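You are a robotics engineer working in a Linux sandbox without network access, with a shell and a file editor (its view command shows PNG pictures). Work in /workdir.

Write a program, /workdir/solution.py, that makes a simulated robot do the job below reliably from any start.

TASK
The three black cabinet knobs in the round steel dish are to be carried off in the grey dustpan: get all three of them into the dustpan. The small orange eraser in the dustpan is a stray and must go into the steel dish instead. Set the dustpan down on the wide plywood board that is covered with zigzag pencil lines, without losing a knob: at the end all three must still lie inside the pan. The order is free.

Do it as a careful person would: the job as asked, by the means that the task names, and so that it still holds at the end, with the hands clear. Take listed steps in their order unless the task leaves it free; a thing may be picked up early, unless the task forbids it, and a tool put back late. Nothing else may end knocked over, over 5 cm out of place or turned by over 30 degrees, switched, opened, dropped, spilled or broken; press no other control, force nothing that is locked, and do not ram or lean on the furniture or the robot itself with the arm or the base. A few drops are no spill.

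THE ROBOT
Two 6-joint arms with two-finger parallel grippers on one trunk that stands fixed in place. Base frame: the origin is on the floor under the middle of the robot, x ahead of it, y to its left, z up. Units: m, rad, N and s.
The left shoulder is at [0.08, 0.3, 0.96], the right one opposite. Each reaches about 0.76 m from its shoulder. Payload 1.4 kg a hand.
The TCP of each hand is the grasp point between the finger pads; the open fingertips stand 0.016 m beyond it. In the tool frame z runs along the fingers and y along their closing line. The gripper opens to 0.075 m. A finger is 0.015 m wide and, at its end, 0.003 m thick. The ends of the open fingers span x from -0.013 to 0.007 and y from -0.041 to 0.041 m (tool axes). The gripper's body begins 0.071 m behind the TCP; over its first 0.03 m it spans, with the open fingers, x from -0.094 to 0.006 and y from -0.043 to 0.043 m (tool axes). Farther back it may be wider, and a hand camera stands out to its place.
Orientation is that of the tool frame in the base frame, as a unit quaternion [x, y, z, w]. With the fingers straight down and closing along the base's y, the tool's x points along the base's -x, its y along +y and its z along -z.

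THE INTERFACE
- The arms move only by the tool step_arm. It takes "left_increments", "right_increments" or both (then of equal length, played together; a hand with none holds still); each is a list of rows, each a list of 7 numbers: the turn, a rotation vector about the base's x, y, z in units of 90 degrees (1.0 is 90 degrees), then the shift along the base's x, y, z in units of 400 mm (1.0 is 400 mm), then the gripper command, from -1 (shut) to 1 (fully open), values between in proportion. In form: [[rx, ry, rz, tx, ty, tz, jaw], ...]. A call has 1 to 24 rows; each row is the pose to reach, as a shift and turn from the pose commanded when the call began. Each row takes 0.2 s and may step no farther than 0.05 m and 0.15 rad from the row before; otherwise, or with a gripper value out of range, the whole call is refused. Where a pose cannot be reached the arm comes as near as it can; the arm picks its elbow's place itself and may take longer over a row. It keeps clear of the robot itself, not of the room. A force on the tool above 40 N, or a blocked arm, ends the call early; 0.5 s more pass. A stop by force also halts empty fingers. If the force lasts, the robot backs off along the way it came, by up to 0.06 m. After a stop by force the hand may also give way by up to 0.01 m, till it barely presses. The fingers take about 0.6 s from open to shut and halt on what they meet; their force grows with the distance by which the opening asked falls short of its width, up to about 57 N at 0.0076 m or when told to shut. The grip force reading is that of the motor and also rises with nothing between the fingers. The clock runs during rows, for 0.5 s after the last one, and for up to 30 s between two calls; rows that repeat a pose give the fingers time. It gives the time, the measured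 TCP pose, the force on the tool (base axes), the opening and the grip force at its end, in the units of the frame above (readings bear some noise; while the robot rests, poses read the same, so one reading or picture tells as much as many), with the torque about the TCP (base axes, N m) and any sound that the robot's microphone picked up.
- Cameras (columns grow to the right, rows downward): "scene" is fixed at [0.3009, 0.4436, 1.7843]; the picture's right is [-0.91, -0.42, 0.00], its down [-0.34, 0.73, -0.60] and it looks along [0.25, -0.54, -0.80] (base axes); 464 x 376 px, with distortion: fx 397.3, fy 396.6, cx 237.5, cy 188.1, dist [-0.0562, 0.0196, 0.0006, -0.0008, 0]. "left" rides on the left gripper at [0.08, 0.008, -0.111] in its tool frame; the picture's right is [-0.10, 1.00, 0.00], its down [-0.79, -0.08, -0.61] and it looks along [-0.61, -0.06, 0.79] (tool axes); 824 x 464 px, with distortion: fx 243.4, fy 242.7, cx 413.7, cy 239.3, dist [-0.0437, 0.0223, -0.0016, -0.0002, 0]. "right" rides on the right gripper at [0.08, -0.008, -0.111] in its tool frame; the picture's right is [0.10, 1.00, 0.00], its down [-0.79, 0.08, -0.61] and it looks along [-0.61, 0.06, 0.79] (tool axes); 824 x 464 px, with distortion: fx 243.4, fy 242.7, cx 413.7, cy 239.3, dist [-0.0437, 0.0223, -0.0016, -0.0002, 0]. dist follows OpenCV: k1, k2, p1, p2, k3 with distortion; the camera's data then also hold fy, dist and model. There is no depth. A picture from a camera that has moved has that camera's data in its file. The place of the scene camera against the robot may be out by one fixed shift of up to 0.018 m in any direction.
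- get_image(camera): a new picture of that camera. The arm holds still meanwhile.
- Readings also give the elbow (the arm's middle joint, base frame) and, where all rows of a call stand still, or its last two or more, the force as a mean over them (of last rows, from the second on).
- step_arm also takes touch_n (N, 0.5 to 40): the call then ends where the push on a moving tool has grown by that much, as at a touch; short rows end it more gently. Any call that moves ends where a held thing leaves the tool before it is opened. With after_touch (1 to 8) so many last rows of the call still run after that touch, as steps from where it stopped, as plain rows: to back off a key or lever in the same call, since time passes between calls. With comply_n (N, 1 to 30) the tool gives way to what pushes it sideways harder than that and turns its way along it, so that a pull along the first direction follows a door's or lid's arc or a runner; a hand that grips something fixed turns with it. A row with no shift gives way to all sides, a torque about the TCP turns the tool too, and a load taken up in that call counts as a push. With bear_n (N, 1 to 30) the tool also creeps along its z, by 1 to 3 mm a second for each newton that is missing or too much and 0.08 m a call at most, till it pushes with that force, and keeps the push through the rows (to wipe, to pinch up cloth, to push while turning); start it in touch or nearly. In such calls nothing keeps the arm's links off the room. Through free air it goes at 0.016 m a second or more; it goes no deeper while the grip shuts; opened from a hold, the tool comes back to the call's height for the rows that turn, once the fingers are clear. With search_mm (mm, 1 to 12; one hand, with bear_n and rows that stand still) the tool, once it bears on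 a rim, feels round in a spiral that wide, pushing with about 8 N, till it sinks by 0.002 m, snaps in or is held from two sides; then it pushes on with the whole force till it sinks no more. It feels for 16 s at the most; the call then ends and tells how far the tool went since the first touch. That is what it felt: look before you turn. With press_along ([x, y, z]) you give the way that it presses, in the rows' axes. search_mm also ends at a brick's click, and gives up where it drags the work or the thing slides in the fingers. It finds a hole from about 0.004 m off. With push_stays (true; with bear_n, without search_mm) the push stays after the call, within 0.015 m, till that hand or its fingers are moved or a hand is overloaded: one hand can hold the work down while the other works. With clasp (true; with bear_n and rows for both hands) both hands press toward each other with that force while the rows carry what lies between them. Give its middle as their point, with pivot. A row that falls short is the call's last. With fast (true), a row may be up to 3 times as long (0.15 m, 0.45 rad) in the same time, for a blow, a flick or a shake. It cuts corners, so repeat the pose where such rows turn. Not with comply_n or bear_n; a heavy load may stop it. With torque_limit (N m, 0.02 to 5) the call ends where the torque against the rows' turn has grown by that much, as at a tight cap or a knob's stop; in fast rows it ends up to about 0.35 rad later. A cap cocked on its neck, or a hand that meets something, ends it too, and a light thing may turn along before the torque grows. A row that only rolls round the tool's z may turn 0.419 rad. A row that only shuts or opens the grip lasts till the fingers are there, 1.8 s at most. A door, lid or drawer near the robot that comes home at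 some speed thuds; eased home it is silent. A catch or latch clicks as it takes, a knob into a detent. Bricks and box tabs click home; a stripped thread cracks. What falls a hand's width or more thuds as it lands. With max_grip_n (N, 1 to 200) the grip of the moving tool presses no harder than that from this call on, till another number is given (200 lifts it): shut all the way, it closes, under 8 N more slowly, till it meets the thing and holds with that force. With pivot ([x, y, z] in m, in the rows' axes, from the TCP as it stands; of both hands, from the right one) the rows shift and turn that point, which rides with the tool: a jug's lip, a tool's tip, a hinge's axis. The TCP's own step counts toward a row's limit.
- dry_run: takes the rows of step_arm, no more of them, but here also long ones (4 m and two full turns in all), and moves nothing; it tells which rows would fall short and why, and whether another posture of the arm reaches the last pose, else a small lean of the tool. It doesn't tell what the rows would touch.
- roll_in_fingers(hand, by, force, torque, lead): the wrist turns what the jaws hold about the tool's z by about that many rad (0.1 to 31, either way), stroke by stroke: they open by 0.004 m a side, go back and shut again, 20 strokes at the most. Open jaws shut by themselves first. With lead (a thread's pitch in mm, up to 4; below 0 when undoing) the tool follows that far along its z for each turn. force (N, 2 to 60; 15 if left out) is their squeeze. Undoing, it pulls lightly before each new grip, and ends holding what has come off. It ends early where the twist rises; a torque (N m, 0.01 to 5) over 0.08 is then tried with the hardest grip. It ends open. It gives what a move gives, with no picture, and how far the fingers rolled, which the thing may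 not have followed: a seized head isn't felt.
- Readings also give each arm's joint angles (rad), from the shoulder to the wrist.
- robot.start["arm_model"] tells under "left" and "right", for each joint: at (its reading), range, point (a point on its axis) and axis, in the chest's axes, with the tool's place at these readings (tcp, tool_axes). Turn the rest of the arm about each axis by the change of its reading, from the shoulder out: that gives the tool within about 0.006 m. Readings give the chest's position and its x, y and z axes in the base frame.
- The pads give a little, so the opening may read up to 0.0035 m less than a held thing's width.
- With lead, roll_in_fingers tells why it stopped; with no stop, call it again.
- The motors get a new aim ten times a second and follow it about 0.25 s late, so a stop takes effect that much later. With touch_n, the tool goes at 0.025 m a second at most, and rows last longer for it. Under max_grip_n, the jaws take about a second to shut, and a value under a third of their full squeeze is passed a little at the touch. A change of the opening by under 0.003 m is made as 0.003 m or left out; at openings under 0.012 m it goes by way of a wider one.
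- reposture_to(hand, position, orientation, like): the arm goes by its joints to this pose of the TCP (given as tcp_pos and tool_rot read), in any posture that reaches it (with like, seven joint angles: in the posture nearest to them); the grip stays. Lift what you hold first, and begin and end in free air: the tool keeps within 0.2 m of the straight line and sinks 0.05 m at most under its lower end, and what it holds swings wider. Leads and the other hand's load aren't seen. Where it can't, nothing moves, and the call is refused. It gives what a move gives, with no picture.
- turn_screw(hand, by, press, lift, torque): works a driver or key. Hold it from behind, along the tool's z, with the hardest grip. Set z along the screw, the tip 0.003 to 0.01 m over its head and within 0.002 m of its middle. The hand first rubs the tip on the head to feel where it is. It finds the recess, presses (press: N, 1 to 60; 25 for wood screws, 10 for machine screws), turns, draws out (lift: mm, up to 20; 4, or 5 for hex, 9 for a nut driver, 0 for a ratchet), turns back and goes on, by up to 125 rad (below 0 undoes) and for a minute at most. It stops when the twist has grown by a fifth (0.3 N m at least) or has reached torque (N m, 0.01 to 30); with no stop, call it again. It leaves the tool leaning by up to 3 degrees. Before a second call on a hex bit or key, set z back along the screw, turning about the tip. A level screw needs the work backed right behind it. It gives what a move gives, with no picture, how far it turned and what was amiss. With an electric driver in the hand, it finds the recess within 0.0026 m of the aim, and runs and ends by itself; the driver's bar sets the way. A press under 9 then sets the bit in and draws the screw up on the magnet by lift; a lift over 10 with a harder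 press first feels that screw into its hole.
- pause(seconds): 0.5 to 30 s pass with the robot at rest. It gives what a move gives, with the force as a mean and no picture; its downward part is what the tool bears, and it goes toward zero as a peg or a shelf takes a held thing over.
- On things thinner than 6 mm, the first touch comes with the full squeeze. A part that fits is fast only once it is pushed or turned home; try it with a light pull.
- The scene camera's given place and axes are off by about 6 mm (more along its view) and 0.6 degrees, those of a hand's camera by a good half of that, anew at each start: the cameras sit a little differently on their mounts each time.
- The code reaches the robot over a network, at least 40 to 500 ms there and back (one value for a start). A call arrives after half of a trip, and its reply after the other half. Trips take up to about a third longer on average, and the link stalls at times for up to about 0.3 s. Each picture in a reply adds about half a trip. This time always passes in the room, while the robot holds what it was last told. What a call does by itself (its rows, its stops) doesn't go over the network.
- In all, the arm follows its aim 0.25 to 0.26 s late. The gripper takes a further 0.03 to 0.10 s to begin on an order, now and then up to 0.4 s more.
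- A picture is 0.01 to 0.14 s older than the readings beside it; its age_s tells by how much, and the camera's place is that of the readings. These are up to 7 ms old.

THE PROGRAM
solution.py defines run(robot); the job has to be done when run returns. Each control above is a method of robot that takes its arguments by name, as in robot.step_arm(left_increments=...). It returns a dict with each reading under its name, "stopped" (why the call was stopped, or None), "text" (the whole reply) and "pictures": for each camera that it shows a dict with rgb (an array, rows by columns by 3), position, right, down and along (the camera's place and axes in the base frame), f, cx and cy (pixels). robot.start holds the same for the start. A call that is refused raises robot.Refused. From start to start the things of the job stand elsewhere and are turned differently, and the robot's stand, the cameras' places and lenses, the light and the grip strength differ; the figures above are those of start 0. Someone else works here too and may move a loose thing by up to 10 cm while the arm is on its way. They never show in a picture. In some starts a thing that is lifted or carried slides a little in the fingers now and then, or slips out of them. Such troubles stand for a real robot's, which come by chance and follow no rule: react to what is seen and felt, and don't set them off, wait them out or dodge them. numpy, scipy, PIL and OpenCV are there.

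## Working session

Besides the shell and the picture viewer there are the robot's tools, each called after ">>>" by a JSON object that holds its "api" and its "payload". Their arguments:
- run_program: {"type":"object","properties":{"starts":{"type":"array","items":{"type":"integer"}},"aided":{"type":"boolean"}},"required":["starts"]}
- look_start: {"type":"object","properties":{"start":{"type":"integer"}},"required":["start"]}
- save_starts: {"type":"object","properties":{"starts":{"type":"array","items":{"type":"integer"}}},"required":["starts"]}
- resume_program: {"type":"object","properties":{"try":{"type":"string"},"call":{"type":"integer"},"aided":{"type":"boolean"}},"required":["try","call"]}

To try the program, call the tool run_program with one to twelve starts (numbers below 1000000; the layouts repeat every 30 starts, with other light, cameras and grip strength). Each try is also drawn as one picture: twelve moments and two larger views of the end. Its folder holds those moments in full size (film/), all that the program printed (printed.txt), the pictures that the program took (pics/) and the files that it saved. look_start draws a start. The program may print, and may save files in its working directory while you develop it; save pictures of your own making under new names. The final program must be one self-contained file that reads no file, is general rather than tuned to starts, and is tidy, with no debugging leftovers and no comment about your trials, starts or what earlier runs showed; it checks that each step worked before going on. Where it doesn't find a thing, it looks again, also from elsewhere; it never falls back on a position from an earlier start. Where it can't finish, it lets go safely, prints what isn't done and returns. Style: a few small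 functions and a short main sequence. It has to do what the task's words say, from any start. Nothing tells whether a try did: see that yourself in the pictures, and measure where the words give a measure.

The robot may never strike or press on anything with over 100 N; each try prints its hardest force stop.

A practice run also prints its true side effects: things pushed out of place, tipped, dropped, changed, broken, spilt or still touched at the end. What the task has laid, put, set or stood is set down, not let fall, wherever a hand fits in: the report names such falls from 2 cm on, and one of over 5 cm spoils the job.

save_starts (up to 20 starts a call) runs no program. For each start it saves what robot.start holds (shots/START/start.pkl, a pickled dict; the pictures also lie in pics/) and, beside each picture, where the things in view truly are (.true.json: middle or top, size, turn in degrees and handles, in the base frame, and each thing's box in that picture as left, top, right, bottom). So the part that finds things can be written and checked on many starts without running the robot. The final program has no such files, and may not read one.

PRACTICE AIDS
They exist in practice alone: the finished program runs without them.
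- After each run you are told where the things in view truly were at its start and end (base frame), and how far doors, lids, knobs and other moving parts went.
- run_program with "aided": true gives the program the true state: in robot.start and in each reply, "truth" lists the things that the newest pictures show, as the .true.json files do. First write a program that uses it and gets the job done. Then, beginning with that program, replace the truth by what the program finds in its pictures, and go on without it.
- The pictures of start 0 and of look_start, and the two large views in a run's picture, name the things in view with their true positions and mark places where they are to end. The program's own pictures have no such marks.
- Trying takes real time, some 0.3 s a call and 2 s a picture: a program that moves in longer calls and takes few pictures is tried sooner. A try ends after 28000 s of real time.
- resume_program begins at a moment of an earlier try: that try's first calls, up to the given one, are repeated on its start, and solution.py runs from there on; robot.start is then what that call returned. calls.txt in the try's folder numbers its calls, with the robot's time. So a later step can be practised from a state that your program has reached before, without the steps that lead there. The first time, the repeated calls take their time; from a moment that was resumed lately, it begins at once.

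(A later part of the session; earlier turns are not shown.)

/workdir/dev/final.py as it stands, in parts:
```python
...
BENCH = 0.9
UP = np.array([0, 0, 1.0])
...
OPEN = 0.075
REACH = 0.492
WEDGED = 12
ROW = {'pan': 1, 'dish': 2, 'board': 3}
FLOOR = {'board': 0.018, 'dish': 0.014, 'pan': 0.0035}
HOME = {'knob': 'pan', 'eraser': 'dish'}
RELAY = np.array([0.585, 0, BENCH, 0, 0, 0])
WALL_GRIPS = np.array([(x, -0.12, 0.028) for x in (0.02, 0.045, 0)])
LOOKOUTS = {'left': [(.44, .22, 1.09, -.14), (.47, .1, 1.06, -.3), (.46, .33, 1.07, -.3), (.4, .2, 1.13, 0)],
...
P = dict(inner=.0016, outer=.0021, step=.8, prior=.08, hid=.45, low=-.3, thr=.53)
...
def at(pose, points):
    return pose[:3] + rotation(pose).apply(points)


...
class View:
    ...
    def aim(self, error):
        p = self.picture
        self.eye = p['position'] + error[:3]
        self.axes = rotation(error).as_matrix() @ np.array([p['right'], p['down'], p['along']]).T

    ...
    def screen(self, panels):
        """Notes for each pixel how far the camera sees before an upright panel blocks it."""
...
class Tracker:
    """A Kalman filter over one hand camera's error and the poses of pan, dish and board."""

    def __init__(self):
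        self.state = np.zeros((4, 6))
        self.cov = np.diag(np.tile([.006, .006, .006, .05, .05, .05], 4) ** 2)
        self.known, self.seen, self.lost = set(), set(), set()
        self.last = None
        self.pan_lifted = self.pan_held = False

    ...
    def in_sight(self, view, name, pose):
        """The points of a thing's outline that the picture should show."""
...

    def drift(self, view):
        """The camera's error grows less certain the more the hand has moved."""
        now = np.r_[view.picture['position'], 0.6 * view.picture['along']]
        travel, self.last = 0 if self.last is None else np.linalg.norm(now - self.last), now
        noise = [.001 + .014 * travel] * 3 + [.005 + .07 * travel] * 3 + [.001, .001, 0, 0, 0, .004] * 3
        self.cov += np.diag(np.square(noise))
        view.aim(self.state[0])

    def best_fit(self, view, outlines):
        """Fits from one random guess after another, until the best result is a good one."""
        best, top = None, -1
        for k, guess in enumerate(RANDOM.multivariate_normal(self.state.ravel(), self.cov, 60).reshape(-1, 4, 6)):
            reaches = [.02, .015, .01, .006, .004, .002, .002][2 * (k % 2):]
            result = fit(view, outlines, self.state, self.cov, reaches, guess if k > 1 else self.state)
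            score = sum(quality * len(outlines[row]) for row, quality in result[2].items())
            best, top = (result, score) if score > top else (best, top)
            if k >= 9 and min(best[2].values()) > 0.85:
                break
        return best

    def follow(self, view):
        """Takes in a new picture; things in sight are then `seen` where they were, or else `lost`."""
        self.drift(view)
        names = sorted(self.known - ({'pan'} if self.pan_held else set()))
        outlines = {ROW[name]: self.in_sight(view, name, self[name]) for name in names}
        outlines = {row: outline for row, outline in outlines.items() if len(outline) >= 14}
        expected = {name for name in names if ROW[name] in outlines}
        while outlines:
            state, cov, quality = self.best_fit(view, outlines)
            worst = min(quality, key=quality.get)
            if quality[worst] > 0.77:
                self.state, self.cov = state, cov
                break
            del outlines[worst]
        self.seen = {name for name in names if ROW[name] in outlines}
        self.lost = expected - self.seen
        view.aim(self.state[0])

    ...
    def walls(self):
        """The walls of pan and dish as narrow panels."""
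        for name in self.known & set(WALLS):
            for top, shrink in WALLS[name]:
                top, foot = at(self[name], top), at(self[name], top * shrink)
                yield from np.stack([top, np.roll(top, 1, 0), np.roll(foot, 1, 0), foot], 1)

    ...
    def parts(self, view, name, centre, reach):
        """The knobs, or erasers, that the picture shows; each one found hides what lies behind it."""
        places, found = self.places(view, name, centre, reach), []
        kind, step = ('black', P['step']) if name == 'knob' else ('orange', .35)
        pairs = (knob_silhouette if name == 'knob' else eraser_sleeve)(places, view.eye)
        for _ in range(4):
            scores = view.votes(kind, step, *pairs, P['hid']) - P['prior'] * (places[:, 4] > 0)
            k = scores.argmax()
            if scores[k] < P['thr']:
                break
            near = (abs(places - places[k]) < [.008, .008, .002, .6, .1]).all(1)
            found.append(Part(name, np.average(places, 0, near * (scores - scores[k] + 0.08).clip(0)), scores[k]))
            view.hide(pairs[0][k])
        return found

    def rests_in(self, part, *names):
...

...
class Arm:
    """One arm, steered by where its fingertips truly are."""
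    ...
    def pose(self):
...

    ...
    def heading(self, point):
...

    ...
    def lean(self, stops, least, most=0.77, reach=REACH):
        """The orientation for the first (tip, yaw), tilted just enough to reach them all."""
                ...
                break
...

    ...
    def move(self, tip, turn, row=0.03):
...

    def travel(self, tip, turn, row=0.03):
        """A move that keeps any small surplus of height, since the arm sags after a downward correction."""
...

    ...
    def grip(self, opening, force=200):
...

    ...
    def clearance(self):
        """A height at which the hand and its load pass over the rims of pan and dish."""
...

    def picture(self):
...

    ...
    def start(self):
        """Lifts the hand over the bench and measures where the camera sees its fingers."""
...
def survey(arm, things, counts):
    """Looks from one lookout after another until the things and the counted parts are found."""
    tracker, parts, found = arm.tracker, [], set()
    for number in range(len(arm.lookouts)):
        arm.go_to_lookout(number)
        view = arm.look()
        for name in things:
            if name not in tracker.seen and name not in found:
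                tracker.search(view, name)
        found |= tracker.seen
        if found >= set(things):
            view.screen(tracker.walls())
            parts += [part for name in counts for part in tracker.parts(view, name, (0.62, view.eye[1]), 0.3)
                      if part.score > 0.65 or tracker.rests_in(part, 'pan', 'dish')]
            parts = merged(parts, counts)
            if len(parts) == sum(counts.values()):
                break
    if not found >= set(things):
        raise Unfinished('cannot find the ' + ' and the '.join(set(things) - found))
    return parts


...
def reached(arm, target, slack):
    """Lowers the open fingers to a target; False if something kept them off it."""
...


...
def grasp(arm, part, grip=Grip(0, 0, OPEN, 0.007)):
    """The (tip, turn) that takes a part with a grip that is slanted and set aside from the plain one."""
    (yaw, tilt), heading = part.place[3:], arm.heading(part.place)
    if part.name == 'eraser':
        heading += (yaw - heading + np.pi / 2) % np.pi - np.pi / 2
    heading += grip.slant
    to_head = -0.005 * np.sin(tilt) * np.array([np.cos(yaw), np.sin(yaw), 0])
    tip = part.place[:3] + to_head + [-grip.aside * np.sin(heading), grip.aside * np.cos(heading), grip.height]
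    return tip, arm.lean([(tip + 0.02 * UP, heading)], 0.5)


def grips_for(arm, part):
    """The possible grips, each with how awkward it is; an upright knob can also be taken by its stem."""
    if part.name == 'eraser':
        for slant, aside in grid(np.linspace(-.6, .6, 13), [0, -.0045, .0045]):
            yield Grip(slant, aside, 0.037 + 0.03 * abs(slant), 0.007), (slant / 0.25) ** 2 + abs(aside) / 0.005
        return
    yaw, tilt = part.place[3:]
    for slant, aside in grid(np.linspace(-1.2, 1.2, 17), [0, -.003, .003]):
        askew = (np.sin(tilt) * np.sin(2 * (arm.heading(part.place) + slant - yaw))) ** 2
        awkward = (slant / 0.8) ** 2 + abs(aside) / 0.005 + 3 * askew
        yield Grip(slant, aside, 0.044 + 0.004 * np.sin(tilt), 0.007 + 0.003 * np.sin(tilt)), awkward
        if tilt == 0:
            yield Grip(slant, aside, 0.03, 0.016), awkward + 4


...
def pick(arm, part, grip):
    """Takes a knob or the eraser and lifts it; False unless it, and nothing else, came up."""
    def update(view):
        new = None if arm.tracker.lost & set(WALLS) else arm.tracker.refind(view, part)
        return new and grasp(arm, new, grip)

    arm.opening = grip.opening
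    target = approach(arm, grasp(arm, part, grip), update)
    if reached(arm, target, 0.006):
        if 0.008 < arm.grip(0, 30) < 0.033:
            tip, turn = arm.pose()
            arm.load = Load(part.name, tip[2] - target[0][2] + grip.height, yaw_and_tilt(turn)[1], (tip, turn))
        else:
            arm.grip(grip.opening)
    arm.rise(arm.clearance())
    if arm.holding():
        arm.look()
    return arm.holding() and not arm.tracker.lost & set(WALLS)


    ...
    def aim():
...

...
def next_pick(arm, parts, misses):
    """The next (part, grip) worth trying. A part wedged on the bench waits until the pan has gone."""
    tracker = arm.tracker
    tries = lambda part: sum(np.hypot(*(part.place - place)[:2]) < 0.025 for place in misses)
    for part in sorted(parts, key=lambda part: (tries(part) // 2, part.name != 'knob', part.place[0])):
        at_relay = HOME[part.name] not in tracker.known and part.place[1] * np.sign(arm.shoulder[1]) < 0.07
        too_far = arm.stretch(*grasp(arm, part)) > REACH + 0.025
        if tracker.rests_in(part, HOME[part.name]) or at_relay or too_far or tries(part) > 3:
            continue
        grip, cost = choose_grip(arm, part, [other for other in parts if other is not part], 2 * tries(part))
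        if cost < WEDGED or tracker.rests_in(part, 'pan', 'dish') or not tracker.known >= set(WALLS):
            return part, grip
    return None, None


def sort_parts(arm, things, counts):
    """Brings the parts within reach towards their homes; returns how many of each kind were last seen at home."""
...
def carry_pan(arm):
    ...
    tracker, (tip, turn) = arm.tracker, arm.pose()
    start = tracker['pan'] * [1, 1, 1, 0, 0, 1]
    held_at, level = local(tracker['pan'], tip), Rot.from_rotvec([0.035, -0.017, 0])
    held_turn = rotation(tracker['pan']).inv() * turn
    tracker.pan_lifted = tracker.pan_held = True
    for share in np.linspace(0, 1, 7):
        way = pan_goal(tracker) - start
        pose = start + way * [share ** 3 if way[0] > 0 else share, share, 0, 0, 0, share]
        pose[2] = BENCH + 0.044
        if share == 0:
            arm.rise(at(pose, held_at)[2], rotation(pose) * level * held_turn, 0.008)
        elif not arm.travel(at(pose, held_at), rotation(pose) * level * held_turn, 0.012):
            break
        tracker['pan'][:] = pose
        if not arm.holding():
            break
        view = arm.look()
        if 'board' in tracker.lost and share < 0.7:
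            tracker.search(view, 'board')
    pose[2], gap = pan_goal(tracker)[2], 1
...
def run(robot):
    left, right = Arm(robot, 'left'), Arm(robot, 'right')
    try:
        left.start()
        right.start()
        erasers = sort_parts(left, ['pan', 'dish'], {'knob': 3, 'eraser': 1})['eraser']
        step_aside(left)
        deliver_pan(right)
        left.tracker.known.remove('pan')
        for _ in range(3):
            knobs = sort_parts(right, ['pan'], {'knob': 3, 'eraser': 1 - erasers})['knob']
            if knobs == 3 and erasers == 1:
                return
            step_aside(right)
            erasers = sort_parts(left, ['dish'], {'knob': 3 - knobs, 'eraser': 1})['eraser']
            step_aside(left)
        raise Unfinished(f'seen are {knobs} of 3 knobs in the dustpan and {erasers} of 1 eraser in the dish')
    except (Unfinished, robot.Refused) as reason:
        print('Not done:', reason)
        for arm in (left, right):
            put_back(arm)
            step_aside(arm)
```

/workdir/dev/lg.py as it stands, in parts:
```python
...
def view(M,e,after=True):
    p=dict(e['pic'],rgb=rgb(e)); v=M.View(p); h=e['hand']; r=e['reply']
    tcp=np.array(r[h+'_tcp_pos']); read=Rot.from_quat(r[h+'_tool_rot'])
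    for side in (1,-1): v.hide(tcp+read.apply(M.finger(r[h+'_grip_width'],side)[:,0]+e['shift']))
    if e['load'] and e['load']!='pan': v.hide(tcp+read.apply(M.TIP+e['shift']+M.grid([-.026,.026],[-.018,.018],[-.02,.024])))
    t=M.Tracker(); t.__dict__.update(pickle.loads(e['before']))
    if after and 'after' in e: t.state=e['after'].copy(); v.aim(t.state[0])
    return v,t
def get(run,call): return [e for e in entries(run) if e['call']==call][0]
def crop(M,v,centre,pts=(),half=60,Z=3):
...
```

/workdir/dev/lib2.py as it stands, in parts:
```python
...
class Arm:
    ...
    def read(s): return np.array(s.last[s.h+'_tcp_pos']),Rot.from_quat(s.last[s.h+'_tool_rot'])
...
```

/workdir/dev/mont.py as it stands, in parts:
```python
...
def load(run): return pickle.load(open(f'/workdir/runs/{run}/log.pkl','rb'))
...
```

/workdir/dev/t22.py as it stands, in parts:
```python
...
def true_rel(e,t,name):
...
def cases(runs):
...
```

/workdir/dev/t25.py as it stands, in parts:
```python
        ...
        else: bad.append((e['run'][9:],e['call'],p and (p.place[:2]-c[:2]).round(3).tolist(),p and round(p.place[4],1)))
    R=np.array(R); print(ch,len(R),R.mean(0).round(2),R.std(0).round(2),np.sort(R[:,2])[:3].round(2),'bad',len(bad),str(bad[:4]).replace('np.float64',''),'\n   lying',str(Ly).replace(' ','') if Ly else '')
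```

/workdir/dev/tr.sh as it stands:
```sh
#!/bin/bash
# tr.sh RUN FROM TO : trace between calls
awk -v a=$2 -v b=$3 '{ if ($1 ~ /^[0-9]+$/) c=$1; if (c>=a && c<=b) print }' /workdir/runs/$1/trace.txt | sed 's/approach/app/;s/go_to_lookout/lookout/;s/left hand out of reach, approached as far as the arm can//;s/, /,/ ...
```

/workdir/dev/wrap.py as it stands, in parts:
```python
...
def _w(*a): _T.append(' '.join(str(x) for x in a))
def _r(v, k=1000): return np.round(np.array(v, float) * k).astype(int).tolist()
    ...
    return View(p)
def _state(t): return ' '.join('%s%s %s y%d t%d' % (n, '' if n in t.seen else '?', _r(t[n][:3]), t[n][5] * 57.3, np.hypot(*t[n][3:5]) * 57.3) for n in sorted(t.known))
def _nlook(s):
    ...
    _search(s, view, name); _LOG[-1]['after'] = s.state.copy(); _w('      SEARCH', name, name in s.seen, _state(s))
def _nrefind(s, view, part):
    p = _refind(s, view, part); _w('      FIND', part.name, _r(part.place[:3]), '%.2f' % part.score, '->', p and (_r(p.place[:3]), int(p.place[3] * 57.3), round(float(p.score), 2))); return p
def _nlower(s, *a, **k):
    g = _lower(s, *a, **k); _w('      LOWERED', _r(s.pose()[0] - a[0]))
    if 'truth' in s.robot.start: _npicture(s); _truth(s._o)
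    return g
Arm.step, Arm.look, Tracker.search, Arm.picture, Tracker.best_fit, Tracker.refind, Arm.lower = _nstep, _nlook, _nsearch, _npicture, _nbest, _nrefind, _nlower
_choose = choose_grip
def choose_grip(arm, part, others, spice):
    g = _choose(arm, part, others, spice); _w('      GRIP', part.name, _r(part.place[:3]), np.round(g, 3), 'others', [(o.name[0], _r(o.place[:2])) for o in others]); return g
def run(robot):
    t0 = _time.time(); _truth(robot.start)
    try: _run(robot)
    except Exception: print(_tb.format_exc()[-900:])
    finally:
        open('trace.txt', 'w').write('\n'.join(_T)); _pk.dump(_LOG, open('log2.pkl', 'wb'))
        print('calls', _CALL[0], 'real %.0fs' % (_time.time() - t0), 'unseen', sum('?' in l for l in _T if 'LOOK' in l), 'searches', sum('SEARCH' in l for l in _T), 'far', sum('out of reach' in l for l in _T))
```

```bash
cd /workdir; python - <<'EOF'
s=open('dev/final.py').read()
def rep(a,b,n=1):
    global s
    assert s.count(a)==n,(a,s.count(a))
    s=s.replace(a,b)
def between(a,b,new):
    global s
    i=s.index(a); j=s.index(b,i) if b else len(s); s=s[:i]+new+s[j:]
rep("WEDGED = 12","WEDGED = 7")
between("        outlines = {ROW[name]: self.in_sight(view, name, self[name])","        view.aim(self.state[0])\n\n    def candidates",'''        outlines = {name: self.in_sight(view, name, self[name]) for name in names}
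        self.seen, self.lost = {name for name in names if len(outlines[name]) >= 14}, set()
        while self.seen:
            state, cov, quality = self.best_fit(view, {ROW[name]: outlines[name] for name in sorted(self.seen)})
            worst = min(sorted(self.seen), key=lambda name: quality[ROW[name]])
            if quality[ROW[worst]] > 0.77:
                self.state, self.cov = state, cov
                break
            self.seen.remove(worst)
            if quality[ROW[worst]] < 0.66:
                self.lost.add(worst)
''')
rep('''things in sight are then `seen` where they were, or else `lost`."""''','''things in sight are then `seen` where they were, `lost` or in doubt."""''')
rep("""parts += [part for name in counts for part in tracker.parts(view, name, (0.62, view.eye[1]), 0.3)
                      if""","""parts += [part for name in counts if counts[name]
                      for part in tracker.parts(view, name, (0.62, view.eye[1]), 0.3)
                      if""")
open('dev/final.py','w').write(s)

s=open('dev/wrap.py').read()
between("def _nrefind","def _nlower",'''_parts = Tracker.parts
def _nparts(s, view, name, centre, reach):
    f = _parts(s, view, name, centre, reach); _w('      FIND', name, _r(centre[:2]) if reach < .1 else '', '->', ' '.join('%s y%d t%d %.2f;' % (_r(p.place[:3]), p.place[3] * 57.3, p.place[4] * 57.3, p.score) for p in f) or 'None'); return f
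''')
rep("Tracker.best_fit, Tracker.refind, Arm.lower = _nstep, _nlook, _nsearch, _npicture, _nbest, _nrefind, _nlower","Tracker.best_fit, Tracker.parts, Arm.lower = _nstep, _nlook, _nsearch, _npicture, _nbest, _nparts, _nlower")
rep("np.round(g, 3), 'others', [(o.name[0], _r(o.place[:2])) for o in others]); return g","np.round(g[0], 3), 'cost %.1f' % g[1]); return g")
rep("'' if n in t.seen else '?'","'' if n in t.seen else '!' if n in t.lost else '?'")
rep("'unseen', sum('?' in l for l in _T if 'LOOK' in l)","'lost', sum('!' in l for l in _T if 'LOOK' in l), 'picks', sum('pick/grip' in l for l in _T), 'backs', sum('put_back/release' in l for l in _T)")
open('dev/wrap.py','w').write(s)
EOF
cat > dev/drop.py <<'EOF'


# ======================= dev experiment: let a part fall over the gap =======================
_cross = cross_gap; _DROPS = []
def cross_gap(arm, home):
    rng = np.random.default_rng(int(arm.robot.start['pictures']['left']['rgb'].sum()) + len(_DROPS))
    _DROPS.append(home)
    if len(_DROPS) != 1 + int(arm.robot.start['pictures']['left']['rgb'].sum()) % 4: return _cross(arm, home)
    d = arm.tracker['dish']; tip = np.array([d[0] + rng.uniform(-.02, .035), d[1] - .082 + rng.uniform(-.006, .006), arm.clearance()])
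    turn = arm.lean([(tip, arm.heading(tip))], arm.load.tilt); arm.travel(tip, turn); arm.travel(tip, turn)
    print('TEST DROP', arm.load.name, _r(arm.pose()[0] - d[:3])); _w('TEST DROP'); arm.grip(OPEN); arm.grip(0)
EOF
cat dev/final.py dev/wrap.py dev/drop.py > solution.py; python -c "import solution"; python -m pyflakes dev/final.py 2>&1 | head
```

```text
python3.13: No module named pyflakes
```

>>> {"api": "run_program", "payload": {"starts": [3,5,9,15], "aided": true}}

```text
start 3: the program ran to its end; ended at 228 s after 213 calls; force stops 0; side effects: none; picture: runs/009_start3/film.png
truly, at the start (base frame, m): cabinet knob middle [0.59, 0.315, 0.926], turned 0.0 degrees; dustpan middle [0.648, 0.08, 0.932], turned -180.0 degrees; cabinet knob middle [0.59, 0.265, 0.926], turned 0.0 degrees; eraser middle [0.65, 0.15, 0.909], turned 0.0 degrees; steel parts dish middle [0.615, 0.29, 0.921], turned 0.0 degrees; cabinet knob middle [0.64, 0.29, 0.926], turned 0.0 degrees; dustpan top [0.61, 0.08, 0.905], turned -180.0 degrees; penciled shelf panel middle [0.634, -0.272, 0.909], turned 91.0 degrees
truly, at the end (base frame, m): cabinet knob middle [0.608, -0.269, 0.934], turned -8.0 degrees; dustpan middle [0.654, -0.284, 0.95], turned 163.0 degrees; cabinet knob middle [0.578, -0.321, 0.934], turned -74.0 degrees; eraser middle [0.624, 0.262, 0.92], turned -4.0 degrees; steel parts dish middle [0.616, 0.29, 0.921], turned 0.0 degrees; cabinet knob middle [0.647, -0.232, 0.934], turned -88.0 degrees; dustpan top [0.618, -0.273, 0.923], turned 163.0 degrees; penciled shelf panel middle [0.634, -0.272, 0.909], turned 91.0 degrees
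truly, parts that move: second cleat screw slides from 0 (shut) to 24 (open) mm: 0 at the start, 0 to 0 on the way, 0 at the end; first nail slides from 0 (shut) to 26 (open) mm: 0 at the start, 0 to 0 on the way, 0 at the end; cordless drill chuck turns from 0 (shut) to 360 (open) degrees: 0 at the start, 0 to 0 on the way, 0 at the end; first cleat screw slides from 0 (shut) to 24 (open) mm: 0 at the start, 0 to 0 on the way, 0 at the end; second nail slides from 0 (shut) to 26 (open) mm: 0 at the start, 0 to 0 on the way, 0 at the end
TEST DROP knob [-12, -79, 68]
The knob slipped out of the fingers.
calls 213 real 351s lost 0 picks 7 backs 0 searches 4 far 0

start 5: the program ran to its end; ended at 218 s after 170 calls; force stops 0; side effects: none; picture: runs/009_start5/film.png
truly, at the start (base frame, m): cabinet knob middle [0.59, 0.315, 0.926], turned 0.0 degrees; dustpan middle [0.648, 0.08, 0.932], turned -180.0 degrees; cabinet knob middle [0.59, 0.265, 0.926], turned 0.0 degrees; eraser middle [0.65, 0.15, 0.909], turned 0.0 degrees; steel parts dish middle [0.615, 0.29, 0.921], turned 0.0 degrees; cabinet knob middle [0.64, 0.29, 0.926], turned 0.0 degrees; dustpan top [0.61, 0.08, 0.905], turned -180.0 degrees; penciled shelf panel middle [0.643, -0.218, 0.909], turned -85.0 degrees
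truly, at the end (base frame, m): cabinet knob middle [0.615, -0.211, 0.934], turned -9.0 degrees; dustpan middle [0.663, -0.227, 0.95], turned 162.0 degrees; cabinet knob middle [0.646, -0.198, 0.934], turned 29.0 degrees; eraser middle [0.625, 0.29, 0.92], turned -2.0 degrees; steel parts dish middle [0.615, 0.29, 0.921], turned 0.0 degrees; cabinet knob middle [0.584, -0.255, 0.934], turned -45.0 degrees; dustpan top [0.627, -0.215, 0.923], turned 162.0 degrees; penciled shelf panel middle [0.643, -0.218, 0.909], turned -85.0 degrees
truly, parts that move: second cleat screw slides from 0 (shut) to 24 (open) mm: 0 at the start, 0 to 0 on the way, 0 at the end; cordless drill chuck turns from 0 (shut) to 360 (open) degrees: 0 at the start, 0 to 0 on the way, 0 at the end; first cleat screw slides from 0 (shut) to 24 (open) mm: 0 at the start, 0 to 0 on the way, 0 at the end; first nail slides from 0 (shut) to 26 (open) mm: 0 at the start, 0 to 0 on the way, 0 at the end; second nail slides from 0 (shut) to 26 (open) mm: 0 at the start, 0 to 0 on the way, 0 at the end; cordless drill trigger slides from 0 (shut) to 8 (open) mm: -0 at the start, -0 to -0 on the way, -0 at the end
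TEST DROP knob [4, -81, 76]
The knob slipped out of the fingers.
calls 170 real 325s lost 0 picks 4 backs 0 searches 4 far 0

start 9: the program ran to its end; ended at 202 s after 170 calls; force stops 0; side effects: knob was dropped, not set down; picture: runs/009_start9/film.png
truly, at the start (base frame, m): cabinet knob middle [0.54, 0.265, 0.926], turned 0.0 degrees; dustpan middle [0.598, 0.03, 0.932], turned -180.0 degrees; cabinet knob middle [0.54, 0.215, 0.926], turned 0.0 degrees; eraser middle [0.6, 0.1, 0.909], turned 0.0 degrees; steel parts dish middle [0.565, 0.24, 0.921], turned 0.0 degrees; cabinet knob middle [0.59, 0.24, 0.926], turned 0.0 degrees; dustpan top [0.56, 0.03, 0.905], turned -180.0 degrees; penciled shelf panel middle [0.587, -0.326, 0.909], turned 90.0 degrees; second nail middle [0.798, -0.134, 0.958], slid to 0.0 (shut 0.0, open 0.026)
truly, at the end (base frame, m): cabinet knob middle [0.589, -0.324, 0.934], turned -5.0 degrees; dustpan middle [0.607, -0.339, 0.95], turned 164.0 degrees; cabinet knob middle [0.594, -0.299, 0.934], turned 96.0 degrees; eraser middle [0.575, 0.238, 0.92], turned -6.0 degrees; steel parts dish middle [0.565, 0.24, 0.921], turned 0.0 degrees; cabinet knob middle [0.55, -0.366, 0.934], turned -90.0 degrees; dustpan top [0.57, -0.328, 0.923], turned 164.0 degrees; penciled shelf panel middle [0.587, -0.326, 0.909], turned 90.0 degrees; vise jaw middle [0.526, 0.75, 0.961], slid to 0.05 (shut 0.0, open 0.08)
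truly, parts that move: second nail slides from 0 (shut) to 26 (open) mm: 0 at the start, 0 to 0 on the way, 0 at the end; second cleat screw slides from 0 (shut) to 24 (open) mm: 0 at the start, 0 to 0 on the way, 0 at the end; first cleat screw slides from 0 (shut) to 24 (open) mm: 0 at the start, 0 to 0 on the way, 0 at the end; first nail slides from 0 (shut) to 26 (open) mm: 0 at the start, 0 to 0 on the way, 0 at the end; cordless drill chuck turns from 0 (shut) to 360 (open) degrees: 0 at the start, 0 to 0 on the way, 0 at the end; cordless drill trigger slides from 0 (shut) to 8 (open) mm: -0 at the start, -0 to -0 on the way, -0 at the end; vise jaw slides from 0 (shut) to 80 (open) mm: 50 at the start, 50 to 50 on the way, 50 at the end
TEST DROP knob [-2, -76, 77]
The knob slipped out of the fingers.
calls 170 real 309s lost 0 picks 4 backs 0 searches 4 far 1

start 15: the program ran to its end; ended at 324 s after 238 calls; force stops 0; side effects: knob tipped; knob was dropped, not set down; picture: runs/009_start15/film.png
truly, at the start (base frame, m): cabinet knob middle [0.54, 0.215, 0.926], turned 0.0 degrees; dustpan middle [0.598, -0.02, 0.932], turned -180.0 degrees; cabinet knob middle [0.54, 0.165, 0.926], turned 0.0 degrees; eraser middle [0.6, 0.05, 0.909], turned 0.0 degrees; steel parts dish middle [0.565, 0.19, 0.921], turned 0.0 degrees; cabinet knob middle [0.59, 0.19, 0.926], turned 0.0 degrees; dustpan top [0.56, -0.02, 0.905], turned -180.0 degrees; penciled shelf panel middle [0.684, -0.413, 0.909], turned 2.0 degrees; vise handle middle [0.417, 0.7, 0.946], turned to -0.0 degrees (shut 0.0, open 360.0); second nail middle [0.798, -0.184, 0.958], slid to 0.0 (shut 0.0, open 0.026); vise jaw middle [0.526, 0.7, 0.961], slid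 to 0.05 (shut 0.0, open 0.08); first cleat screw middle [0.825, 0.223, 0.945], slid to 0.0 (shut 0.0, open 0.024); trim strip middle [0.795, -0.124, 0.941], turned -87.0 degrees; cleat middle [0.819, 0.153, 0.927], turned -95.0 degrees; pine batten middle [0.807, -0.12, 0.919], turned -94.0 degrees
truly, at the end (base frame, m): cabinet knob middle [0.635, -0.414, 0.934], turned -15.0 degrees; dustpan middle [0.702, -0.426, 0.95], turned 162.0 degrees; cabinet knob middle [0.689, -0.41, 0.934], turned -76.0 degrees; eraser middle [0.578, 0.188, 0.92], turned -11.0 degrees; steel parts dish middle [0.565, 0.19, 0.921], turned 0.0 degrees; cabinet knob middle [0.671, 0.088, 0.912], turned -102.0 degrees; dustpan top [0.666, -0.414, 0.923], turned 162.0 degrees; penciled shelf panel middle [0.684, -0.413, 0.909], turned 2.0 degrees; vise handle middle [0.417, 0.7, 0.946], turned to -0.0 degrees (shut 0.0, open 360.0); vise jaw middle [0.526, 0.7, 0.961], slid to 0.05 (shut 0.0, open 0.08); cordless drill chuck middle [0.848, 0.46, 1.102], turned to 0.0 degrees (shut 0.0, open 360.0)
truly, parts that move: vise handle turns from 0 (shut) to 360 (open) degrees: -0 at the start, -0 to -0 on the way, -0 at the end; second nail slides from 0 (shut) to 26 (open) mm: 0 at the start, 0 to 0 on the way, 0 at the end; vise jaw slides from 0 (shut) to 80 (open) mm: 50 at the start, 50 to 50 on the way, 50 at the end; first cleat screw slides from 0 (shut) to 24 (open) mm: 0 at the start, 0 to 0 on the way, 0 at the end; second cleat screw slides from 0 (shut) to 24 (open) mm: 0 at the start, 0 to 0 on the way, 0 at the end; first nail slides from 0 (shut) to 26 (open) mm: 0 at the start, 0 to 0 on the way, 0 at the end; cordless drill chuck turns from 0 (shut) to 360 (open) degrees: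 0 at the start, 0 to 0 on the way, 0 at the end; cordless drill trigger slides from 0 (shut) to 8 (open) mm: -0 at the start, -0 to -0 on the way, -0 at the end
TEST DROP knob [30, -83, 66]
The knob slipped out of the fingers.
Not done: seen are 2 of 3 knobs in the dustpan and 1 of 1 eraser in the dish
calls 238 real 474s lost 2 picks 6 backs 0 searches 5 far 9
```

```bash
cd /workdir; grep -n "TEST DROP" runs/009_start15/trace.txt; awk '/TEST DROP/{f=1} f' runs/009_start15/trace.txt | grep -E "FIND|GRIP|TRUE knob|LOWERED|SEARCH|step_aside|pick/grip" | sed 's/, /,/g;s/  */ /g' | cut -c1-190 | head -90
```

```text
131:TEST DROP
 TRUE knob [530,-34,916] y2 t0; knob [581,-14,916] y-59 t0; knob [671,88,912] y-102 t108; pan [598,-25,932] y180 t0; eraser [601,46,909] y0 t0
 FIND knob -> [578,-10,903] y0 t0 0.87; [527,-30,903] y0 t0 0.84; [673,87,900] y0 t60 0.60;
 FIND eraser -> [589,50,903] y-4 t0 1.00; [588,55,903] y-6 t0 0.59;
 FIND knob -> [578,-11,903] y0 t0 0.86; [527,-30,903] y0 t0 0.81;
 FIND eraser -> [589,49,903] y-4 t0 1.00; [590,50,903] y15 t0 0.60;
 FIND knob -> None
 FIND eraser -> [580,65,903] y-78 t0 0.58; [593,65,903] y-59 t0 0.54;
 FIND knob -> [527,-31,903] y0 t0 0.84; [579,-11,903] y0 t0 0.84; [674,88,900] y2 t60 0.55;
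 FIND eraser -> [590,49,903] y-4 t0 1.00; [588,54,903] y-3 t0 0.65;
 GRIP eraser [589,50,903] [0. 0. 0.037 0.007] cost 0.0
 FIND eraser [589,50] -> [589,48,903] y-4 t0 1.00; [589,48,903] y19 t0 0.66;
 FIND eraser [589,50] -> [589,48,903] y-1 t0 1.00; [590,46,903] y-1 t0 0.62;
 LOWERED [2,0,-1]
114 147s l pick/grip d [0,0,0] at [590,47,910] [-1,39] F [2,-1,0] Tx 0.01 w 0.021 q4 0.97 
 LOWERED [2,0,0]
 FIND knob -> [526,-31,903] y0 t0 0.86; [577,-12,903] y0 t0 0.85; [672,86,900] y0 t60 0.59;
 FIND eraser -> [568,190,914] y-11 t0 1.00;
 FIND knob -> [577,-12,903] y0 t0 0.85; [525,-31,903] y0 t0 0.81;
 FIND eraser -> [568,190,914] y-9 t0 1.00; [568,193,914] y-11 t0 0.62;
 FIND knob -> None
 FIND eraser -> [569,192,914] y-17 t0 1.00; [570,195,914] y-10 t0 0.55;
 FIND knob -> [527,-31,903] y0 t0 0.85; [577,-12,903] y0 t0 0.81; [673,87,900] y0 t60 0.59;
 FIND eraser -> [568,191,914] y-11 t0 1.00;
145 188s l step_aside d [0,137,-28] at [411,361,1092] [2,23] F [4,0,4] Tx 0.05 w 0.0749 q4 1.11 
 SEARCH pan True pan [575,-28,900] y-2 t0
 SEARCH board True board [684,-418,900] y0 t0 pan [574,-27,900] y-2 t0
 LOWERED [0,-1,-3]
 TRUE knob [530,-36,954] y2 t1; knob [581,-16,953] y-59 t1; pan [598,-27,969] y179 t0
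 TRUE knob [535,-93,971] y-2 t3; knob [587,-76,973] y-62 t3; pan [603,-89,989] y176 t3
 TRUE knob [540,-158,973] y-5 t3; knob [593,-144,975] y-65 t3; pan [608,-157,990] y173 t3
 TRUE knob [544,-224,974] y-8 t2; knob [598,-213,975] y-68 t2; pan [613,-227,991] y170 t2
 TRUE knob [565,-284,980] y-10 t3; knob [619,-275,982] y-71 t3; pan [633,-290,998] y168 t3
 TRUE knob [595,-347,980] y-12 t2; knob [649,-340,981] y-73 t2; pan [662,-355,997] y165 t2
 TRUE knob [638,-412,982] y-15 t2; knob [692,-408,983] y-76 t2; pan [705,-424,998] y163 t2
 LOWERED [0,0,0]
 TRUE knob [635,-414,935] y-15 t1; knob [689,-410,934] y-76 t1; pan [702,-426,950] y162 t0
 TRUE knob [635,-414,934] y-15 t0; knob [689,-410,934] y-76 t0
 FIND knob -> [697,-408,919] y0 t0 0.71; [641,-411,919] y0 t0 0.72;
 FIND knob -> [642,-411,919] y0 t0 0.75; [696,-409,920] y0 t0 0.59;
 FIND knob -> [642,-409,919] y0 t0 0.85; [698,-406,920] y0 t0 0.79;
 FIND knob -> [641,-411,920] y0 t0 0.87; [696,-407,920] y0 t0 0.85;
195 252s r step_aside d [-59,-256,23] at [419,-361,1083] [-1,23] F [0,1,-4] Tx -0.07 w 0.0749 q4 1.10 
 FIND knob -> [668,88,900] y150 t107 0.66;
 FIND eraser -> [568,190,914] y-11 t0 1.00;
 GRIP knob [668,88,900] [0.3 0. 0.048 0.01 ] cost 7.7
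 FIND knob [668,88] -> [682,84,900] y150 t107 0.69;
 FIND knob -> [673,89,900] y150 t107 0.70;
 FIND eraser -> [567,190,914] y-10 t0 1.00;
 GRIP knob [673,89,900] [0.3 0. 0.048 0.01 ] cost 11.2
 FIND knob [673,89] -> [670,90,900] y150 t107 0.72;
 FIND knob -> [673,88,900] y150 t107 0.69;
 FIND eraser -> [567,190,914] y-10 t0 1.00;
210 277s l step_aside d [-30,148,-16] at [418,361,1089] [0,23] F [5,1,4] Tx 0.02 w 0.0749 q4 1.07 
 FIND knob -> [644,-411,920] y0 t0 0.71; [698,-408,920] y0 t0 0.67;
 FIND knob -> [641,-410,920] y0 t0 0.71; [696,-408,920] y0 t0 0.61;
 FIND knob -> [641,-410,920] y0 t0 0.86; [695,-406,920] y0 t0 0.78;
 FIND knob -> [641,-410,920] y0 t0 0.86; [696,-406,920] y0 t0 0.85;
219 292s r step_aside d [-56,-256,25] at [422,-360,1079] [0,23] F [2,2,0] Tx -0.07 w 0.0749 q4 1.14 
 SEARCH dish False dish! [565,190,900] y0 t0
 FIND knob -> [698,85,900] y150 t107 0.74;
 FIND eraser -> [573,186,914] y-8 t0 1.00; [571,186,914] y12 t0 0.57;
224 301s l step_aside d [-49,235,33] at [406,365,1080] [3,19] F [2,1,-1] Tx 0.03 w 0.0749 q4 1.04 
 FIND knob -> [641,-411,920] y0 t0 0.74; [697,-406,920] y0 t0 0.64;
 FIND knob -> [642,-410,920] y0 t0 0.70; [697,-407,921] y0 t0 0.58;
 FIND knob -> [641,-407,920] y0 t0 0.84; [696,-404,920] y0 t0 0.76;
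 FIND knob -> [641,-410,920] y0 t0 0.88; [697,-407,921] y0 t0 0.86;
233 317s r step_aside d [-55,-255,27] at [421,-359,1080] [-1,22] F [-1,0,-4] Tx -0.04 w 0.0749 q4 1.12 
 FIND knob -> [692,85,900] y150 t107 0.73;
 FIND eraser -> [575,190,914] y-9 t0 1.00;
236 322s l step_aside d [-14,138,-3] at [419,358,1084] [1,23] F [1,-2,-1] Tx 0.03 w 0.0749 q4 1.06 
237 323s l step_aside d [1,2,6] at [419,360,1090] [0,24] F [6,0,5] Tx 0.03 w 0.0749 q4 1.05 
238 324s r step_aside d [-1,-1,9] at [421,-359,1091] [0,24] F [0,1,-3] Tx -0.02 w 0.0749 q4 1.09 
```

```bash
cd /workdir; awk '/TEST DROP/{f=1} f' runs/009_start3/trace.txt | grep -E "FIND knob|GRIP|TRUE knob|LOWERED|SEARCH|step_aside|pick/grip" | sed 's/, /,/g;s/  */ /g' | cut -c1-170 | head -40
```

```text
 TRUE knob [663,290,926] y-57 t0
 FIND knob -> [603,82,903] y0 t0 0.79; [589,25,903] y0 t0 0.78; [668,292,914] y0 t0 0.63;
 GRIP eraser [645,152,903] [0. 0. 0.037 0.007] cost 0.0
 LOWERED [3,0,1]
112 126s l pick/grip d [0,0,0] at [648,150,912] [0,43] F [6,-3,3] Tx -0.08 w 0.0212 q4 0.98 
 LOWERED [4,0,-2]
 TRUE knob [663,289,926] y-57 t0; eraser [624,262,920] y-4 t0
 FIND knob -> [604,82,903] y0 t0 0.77; [591,24,903] y0 t0 0.76; [665,290,914] y0 t0 0.70;
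 GRIP knob [665,290,914] [0. 0.003 0.03 0.016] cost 5.5
 FIND knob [665,290] -> [663,291,914] y0 t0 0.62;
 FIND knob [665,290] -> [663,292,914] y0 t0 0.62;
 LOWERED [0,0,1]
144 158s l pick/grip d [0,0,0] at [664,295,933] [-1,43] F [-6,0,2] Tx 0.03 w 0.0166 q4 0.98 
 TRUE knob [662,294,964] y-55 t0; dish [616,290,921] y0 t0
 TRUE knob [603,139,966] y-70 t2
 TRUE knob [617,131,967] y-70 t1
 LOWERED [1,0,-1]
 TRUE knob [624,126,916] y-71 t0
 FIND knob -> [603,81,903] y0 t0 0.78; [591,23,903] y0 t0 0.77; [629,128,903] y0 t0 0.74;
167 181s l step_aside d [-18,148,4] at [422,363,1090] [1,24] F [6,1,5] Tx 0.01 w 0.0747 q4 1.07 
 SEARCH pan True pan [625,63,900] y-2 t0
 SEARCH board True board [636,-287,900] y88 t0 pan [624,63,900] y-2 t0
 LOWERED [1,1,0]
 TRUE knob [598,82,962] y10 t1; knob [586,24,961] y-57 t1; knob [624,130,963] y-71 t1; pan [647,81,978] y-180 t2
 TRUE knob [596,25,972] y7 t2; knob [580,-32,969] y-60 t2; knob [624,71,974] y-73 t2; pan [644,21,988] y177 t3
 TRUE knob [596,-32,976] y4 t2; knob [578,-89,974] y-62 t2; knob [627,12,978] y-76 t2; pan [644,-39,992] y175 t2
 TRUE knob [596,-93,979] y2 t2; knob [575,-148,976] y-65 t2; knob [628,-49,980] y-79 t2; pan [644,-101,994] y172 t2
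 TRUE knob [597,-149,980] y-2 t2; knob [573,-203,977] y-68 t2; knob [632,-107,981] y-82 t2; pan [644,-160,995] y169 t2
 TRUE knob [601,-207,981] y-5 t2; knob [574,-260,978] y-71 t2; knob [638,-168,983] y-85 t2; pan [648,-221,997] y166 t3
 TRUE knob [602,-264,982] y-7 t2; knob [572,-316,980] y-74 t2; knob [641,-227,984] y-88 t2; pan [648,-280,998] y163 t3
 LOWERED [2,-1,-2]
 TRUE knob [607,-269,935] y-8 t0; knob [578,-321,935] y-74 t0; knob [646,-232,935] y-88 t0; pan [653,-284,951] y163 t0
 TRUE knob [608,-269,934] y-8 t0; knob [578,-321,934] y-74 t0; knob [647,-232,934] y-88 t0; pan [654,-284,950] y163 t0
 FIND knob -> [614,-271,916] y0 t0 0.79; [584,-323,917] y0 t0 0.74; [652,-233,916] y0 t0 0.67;
```

```bash
cd /workdir; dev/tr.sh 009_start15 196 224 160 | grep -v "FIND" | grep -v " r "; echo; grep -E "GRIP|pick/grip|LOWERED|held thing|TEST" runs/009_start3/trace.txt | sed 's/, /,/g;s/  */ /g' | cut -c1-150 | head -24
```

```text
196 254s l survey/lookout d [28,-140,-2] at [439,222,1093] [-8,25] F [2,0,2] Tx 0.03 w 0.0749 q4 0.99  
197    LOOK [{'D': (0.93,48)}] err [0,-1,1] [-3,40,14] dish [565,189,900] y0 t0 1.3s
      GRIP knob [668,88,900] [0.3   0.    0.048 0.01 ] cost 7.7
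198 259s l pick/app/travel d [203,-136,-121] at [649,87,980] [-3,45] F [-12,6,-4] Tx -0.02 w 0.0479 q4 0.55  
199    LOOK [{'D': (0.88,20)}] err [-8,-1,-10] [0,64,25] dish [565,190,900] y0 t0 1.5s
200 260s l pick/rise d [-2,0,9] at [636,91,942] [0,43] F [14,-5,3] Tx -0.07 w 0.0479 q4 0.78  
201 261s l pick/rise d [2,-1,29] at [641,89,978] [-1,48] F [1,-1,-2] Tx 0.01 w 0.0479 q4 0.81  
202 264s l survey/lookout d [-192,132,113] at [441,216,1096] [-9,25] F [-3,0,-4] Tx -0.04 w 0.0749 q4 0.82  
203    LOOK [{'D': (0.91,48)}] err [-2,-4,-7] [-13,34,24] dish [565,190,900] y0 t0 1.4s
      GRIP knob [673,89,900] [0.3   0.    0.048 0.01 ] cost 11.2
204 268s l pick/app/travel d [198,-126,-135] at [644,96,972] [-2,43] F [-3,2,1] Tx -0.05 w 0.0479 q4 0.28  [': row 10 (row 10: the arm is stretched; short by 0.
205    LOOK [{'D': (0.97,21)}] err [-4,3,-6] [-3,31,24] dish [565,189,900] y0 t0 1.8s
206 270s l pick/app d [25,-16,-29] at [651,99,977] [-2,46] F [3,0,-1] Tx -0.03 w 0.0479 q4 0.39  [': row 1 (row 1: the arm is stretched; short by 0.011 m and 0.
207    LOOK [{'D': (0.54,20)}] err [-4,3,-6] [-3,31,24] dish! [565,189,900] y0 t0 1.7s
208 274s l survey/lookout d [-205,122,114] at [442,219,1088] [-7,24] F [5,-2,4] Tx -0.04 w 0.0749 q4 0.85  
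209    LOOK [{'D': (0.91,48)}] err [0,-1,2] [-27,-18,19] dish [565,190,900] y0 t0 1.4s
210 277s l step_aside d [-30,148,-16] at [418,361,1089] [0,23] F [5,1,4] Tx 0.02 w 0.0749 q4 1.07  
212    LOOK [{'B': (0.93,23),'P': (0.91,180)}] err [2,-2,5] [-19,18,19] board [690,-409,900] y2 t0 pan [672,-409,917] y-18 t0 1.5s
214    LOOK [{'B': (0.96,20),'P': (0.9,176)}] err [0,-1,4] [-21,17,17] board [690,-409,900] y2 t0 pan [672,-409,917] y-18 t0 1.5s
216    LOOK [{'B': (0.77,26),'P': (0.77,166)},{'B': (0.91,26)}] err [1,-2,5] [-26,12,17] board [690,-409,900] y2 t0 pan? [672,-409,917] y-18 t0 2.8s
218    LOOK [{'B': (0.86,29),'P': (0.86,109)}] err [2,-3,6] [-32,6,18] board [690,-408,900] y2 t0 pan [672,-409,917] y-18 t0 1.6s
220 294s l survey/lookout d [21,-141,0] at [435,219,1094] [-10,25] F [-6,2,-6] Tx -0.06 w 0.0749 q4 0.93  
221    LOOK [{'D': (0.5,48)}] err [0,-1,2] [-27,-18,19] dish! [565,190,900] y0 t0 1.9s
      SEARCH dish False dish! [565,190,900] y0 t0
222 296s l survey/lookout d [34,-119,-34] at [479,118,1070] [-16,28] F [-6,5,-8] Tx -0.28 w 0.0749 q4 0.62  ['left hand out of reach,apped as far as the arm can
223    LOOK [{'D': (0.86,48)}] err [-5,-1,-4] [-31,11,47] dish [566,189,900] y0 t0 1.8s
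224 301s l step_aside d [-49,235,33] at [406,365,1080] [3,19] F [2,1,-1] Tx 0.03 w 0.0749 q4 1.04  

 GRIP knob [593,325,914] [-0.6 -0.003 0.044 0.007] cost 2.3
 LOWERED [2,0,3]
20 22s l pick/grip d [0,0,0] at [598,313,924] [-32,32] F [1,0,6] Tx 0.04 w 0.0296 q4 0.98 
 LOWERED [2,-1,-1]
 GRIP knob [595,267,914] [0.6 0. 0.044 0.007] cost 1.0
 LOWERED [2,0,0]
50 54s l pick/grip d [0,0,0] at [593,265,921] [31,31] F [2,-1,0] Tx 0.05 w 0.0296 q4 0.95 
 LOWERED [3,-2,4]
 GRIP knob [645,290,914] [0. 0. 0.044 0.007] cost 0.0
 LOWERED [0,2,1]
80 86s l pick/grip d [0,0,0] at [641,290,923] [-2,36] F [-1,0,0] Tx 0.03 w 0.0055 q4 0.95 stopped in row 1 (left hand): the held thing left the tool; 
81 88s l pick/grip d [0,0,0] at [643,290,924] [-2,37] F [0,0,1] Tx 0.02 w 0.0445 q4 0.95 
 GRIP knob [666,290,914] [0. 0. 0.044 0.007] cost 1.1
 LOWERED [1,-1,1]
93 104s l pick/grip d [0,0,0] at [663,290,922] [-2,41] F [3,0,3] Tx 0.02 w 0.0289 q4 0.96 
94 105s l pick/rise d [0,0,50] at [662,289,945] [-2,41] F [-10,1,-3] Tx 0.01 w 0.0129 q4 0.87 stopped in row 3 (left hand): the held thing left the to
TEST DROP
 GRIP eraser [645,152,903] [0. 0. 0.037 0.007] cost 0.0
 LOWERED [3,0,1]
112 126s l pick/grip d [0,0,0] at [648,150,912] [0,43] F [6,-3,3] Tx -0.08 w 0.0212 q4 0.98 
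 LOWERED [4,0,-2]
 GRIP knob [665,290,914] [0. 0.003 0.03 0.016] cost 5.5
 LOWERED [0,0,1]
144 158s l pick/grip d [0,0,0] at [664,295,933] [-1,43] F [-6,0,2] Tx 0.03 w 0.0166 q4 0.98 
```

```bash
cd /workdir; python - <<'EOF'
s=open('dev/final.py').read()
def rep(a,b,n=1):
    global s
    assert s.count(a)==n,(a,s.count(a))
    s=s.replace(a,b)
def between(a,b,new):
    global s
    i=s.index(a); j=s.index(b,i) if b else len(s); s=s[:i]+new+s[j:]
rep('''    """A Kalman filter over one hand camera's error and the poses of pan, dish and board."""''','''    """A Kalman filter over one hand camera's error, the poses of pan, dish and board, and the error's mean."""''')
rep("""        self.state = np.zeros((4, 6))
        self.cov = np.diag(np.tile([.006, .006, .006, .05, .05, .05], 4) ** 2)
""","""        self.state = np.zeros((5, 6))
        self.cov = np.diag(np.tile([.005, .005, .005, .05, .05, .05], 5) ** 2)
""")
between("    def drift(self","    def best_fit",'''    def drift(self, view):
        """The farther the hand has moved, the more the camera's error falls back to scatter about its mean."""
        now = np.r_[view.picture['position'], 0.6 * view.picture['along']]
        kept, self.last = 0.98 * np.exp(-np.linalg.norm(now - self.last) / 0.3), now
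        change = np.eye(30)
        change[:6, :6], change[:6, 24:] = kept * np.eye(6), (1 - kept) * np.eye(6)
        scatter = np.sqrt(1 - kept ** 2) * np.array([.004, .004, .004, .02, .02, .02])
        self.state = (change @ self.state.ravel()).reshape(5, 6)
        self.cov = change @ self.cov @ change.T + np.diag(np.r_[scatter, [.001, .001, 0, 0, 0, .004] * 3, [0] * 6] ** 2)
        view.aim(self.state[0])

''')
rep("self.last = None","self.last = np.full(6, 9.0)")
rep(".reshape(-1, 4, 6)",".reshape(-1, 5, 6)")
rep("""        for _ in range(4):
            scores = view.votes""","""        for _ in range(COUNT[name]):
            scores = view.votes""")
rep("HOME = {'knob': 'pan', 'eraser': 'dish'}\n","HOME = {'knob': 'pan', 'eraser': 'dish'}\nCOUNT = {'knob': 3, 'eraser': 1}\n")
rep("sort_parts(left, ['pan', 'dish'], {'knob': 3, 'eraser': 1})","sort_parts(left, ['pan', 'dish'], COUNT)")
rep("0.044 + 0.004 * np.sin(tilt), 0.007 + 0.003 * np.sin(tilt))","0.044 + 0.004 * np.sin(tilt), 0.005 + 0.005 * np.sin(tilt))")
rep("return tip, arm.lean([(tip + 0.02 * UP, heading)], 0.5)","return tip, arm.lean([(tip + 0.02 * UP, heading)], 0.5, 0.77 if part.place[2] > BENCH + 0.001 else 0.88)")
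rep("> REACH + 0.025","> REACH + 0.015")
rep("if reached(arm, target, 0.006):","if reached(arm, target, 0.007):")
rep("elif not arm.travel(at(pose, held_at)","elif not arm.move(at(pose, held_at)")
rep("pose[2] = BENCH + 0.044","pose[2] = BENCH + 0.045")
open('dev/final.py','w').write(s)
s=open('dev/lg.py').read()
rep("    if after and 'after' in e: t.state=e['after'].copy(); v.aim(t.state[0])\n","    if after and 'after' in e: t.state=e['after'].copy(); v.aim(t.state[0])\n    if len(t.state)==4: t.state=np.r_[t.state,t.state[:1]]\n")
open('dev/lg.py','w').write(s)
EOF
cat > dev/t27.py <<'EOF'
# false-positive / true scores in survey pictures
from t22 import *
M.COUNT.update(knob=5,eraser=2); M.P['thr']=.5
TS=[];FS=[];ES=[]
for e in list(cases(sys.argv[1:])):
    if not e['tag'].startswith('survey'): continue
    v,t=view(M,e)
    if not t['pan'][0]: continue
    if e['hand']=='left' and not t.known: t.known|={'pan','dish'}
    if not t.known: t.known={'pan'}
    v.screen(t.walls())
    for name in ('knob','eraser'):
        tr=true_rel(e,t,name); got=[]
        for p in t.parts(v,name,(.62,v.eye[1]),.3):
            d=[np.hypot(*(p.place[:2]-c[:2])) for c,_ in tr]; inside=bool(t.rests_in(p,'pan','dish'))
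            if d and min(d)<.014 and np.argmin(d) not in got: got.append(np.argmin(d)); (TS if name=='knob' else ES).append(round(float(p.score),2))
            elif not d or min(d)>.014 : FS.append((round(float(p.score),2),name[0],int(inside),e['run'][2:],e['call'],(p.place[:2]*1e3).round().astype(int).tolist(),round(min(d+[9]),3)))
print('true',len(TS),sorted(TS)[:12],'eraser',sorted(ES)[:5]); print(len(FS)); [print(str(f).replace('np.float64','')) for f in sorted(FS)[::-1][:10]]
EOF
cd dev; export OMP_NUM_THREADS=1 OPENBLAS_NUM_THREADS=1; (python t27.py 008_start{2,4,6,11,12} 009_start{3,5} > o1.txt 2>&1 & python t27.py 008_start{13,16,17} 009_start{9,15} > o2.txt 2>&1; wait); cat o1.txt o2.txt
```

```text
true 166 [0.54, 0.56, 0.62, 0.63, 0.65, 0.67, 0.68, 0.68, 0.68, 0.68, 0.68, 0.69] eraser [0.9, 0.93, 0.94, 0.94, 0.96]
9
(0.54, 'e', 0, '8_start2', 40, [441, 386], (0.319))
(0.53, 'e', 0, '8_start4', 35, [438, 384], (0.327))
(0.52, 'e', 0, '8_start6', 8, [447, 399], (0.301))
(0.52, 'e', 0, '8_start2', 8, [442, 387], (0.321))
(0.52, 'e', 0, '8_start11', 74, [435, 370], (0.361))
(0.51, 'e', 1, '8_start11', 22, [589, 54], (0.016))
(0.51, 'e', 0, '9_start3', 213, [426, -543], (0.829))
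(0.51, 'e', 0, '8_start4', 8, [440, 390], (0.333))
(0.5, 'e', 0, '8_start11', 8, [430, 382], (0.368))
true 190 [0.51, 0.53, 0.53, 0.54, 0.55, 0.55, 0.55, 0.55, 0.58, 0.59, 0.59, 0.59] eraser [0.96, 0.96, 0.96, 0.97, 0.97]
23
(0.76, 'e', 0, '9_start15', 221, [636, 170], (0.061))
(0.74, 'k', 0, '9_start15', 223, [698, 85], (0.026))
(0.73, 'k', 0, '9_start15', 235, [692, 85], (0.021))
(0.64, 'k', 0, '9_start15', 221, [767, 48], (0.104))
(0.58, 'e', 1, '9_start15', 104, [580, 65], (0.023))
(0.58, 'e', 0, '9_start15', 190, [384, -536], (0.755))
(0.57, 'e', 0, '9_start15', 228, [372, -505], (0.73))
(0.57, 'e', 0, '9_start15', 228, [370, -491], (0.717))
(0.57, 'e', 0, '9_start15', 190, [381, -526], (0.746))
(0.56, 'e', 0, '9_start15', 214, [369, -498], (0.724))
```

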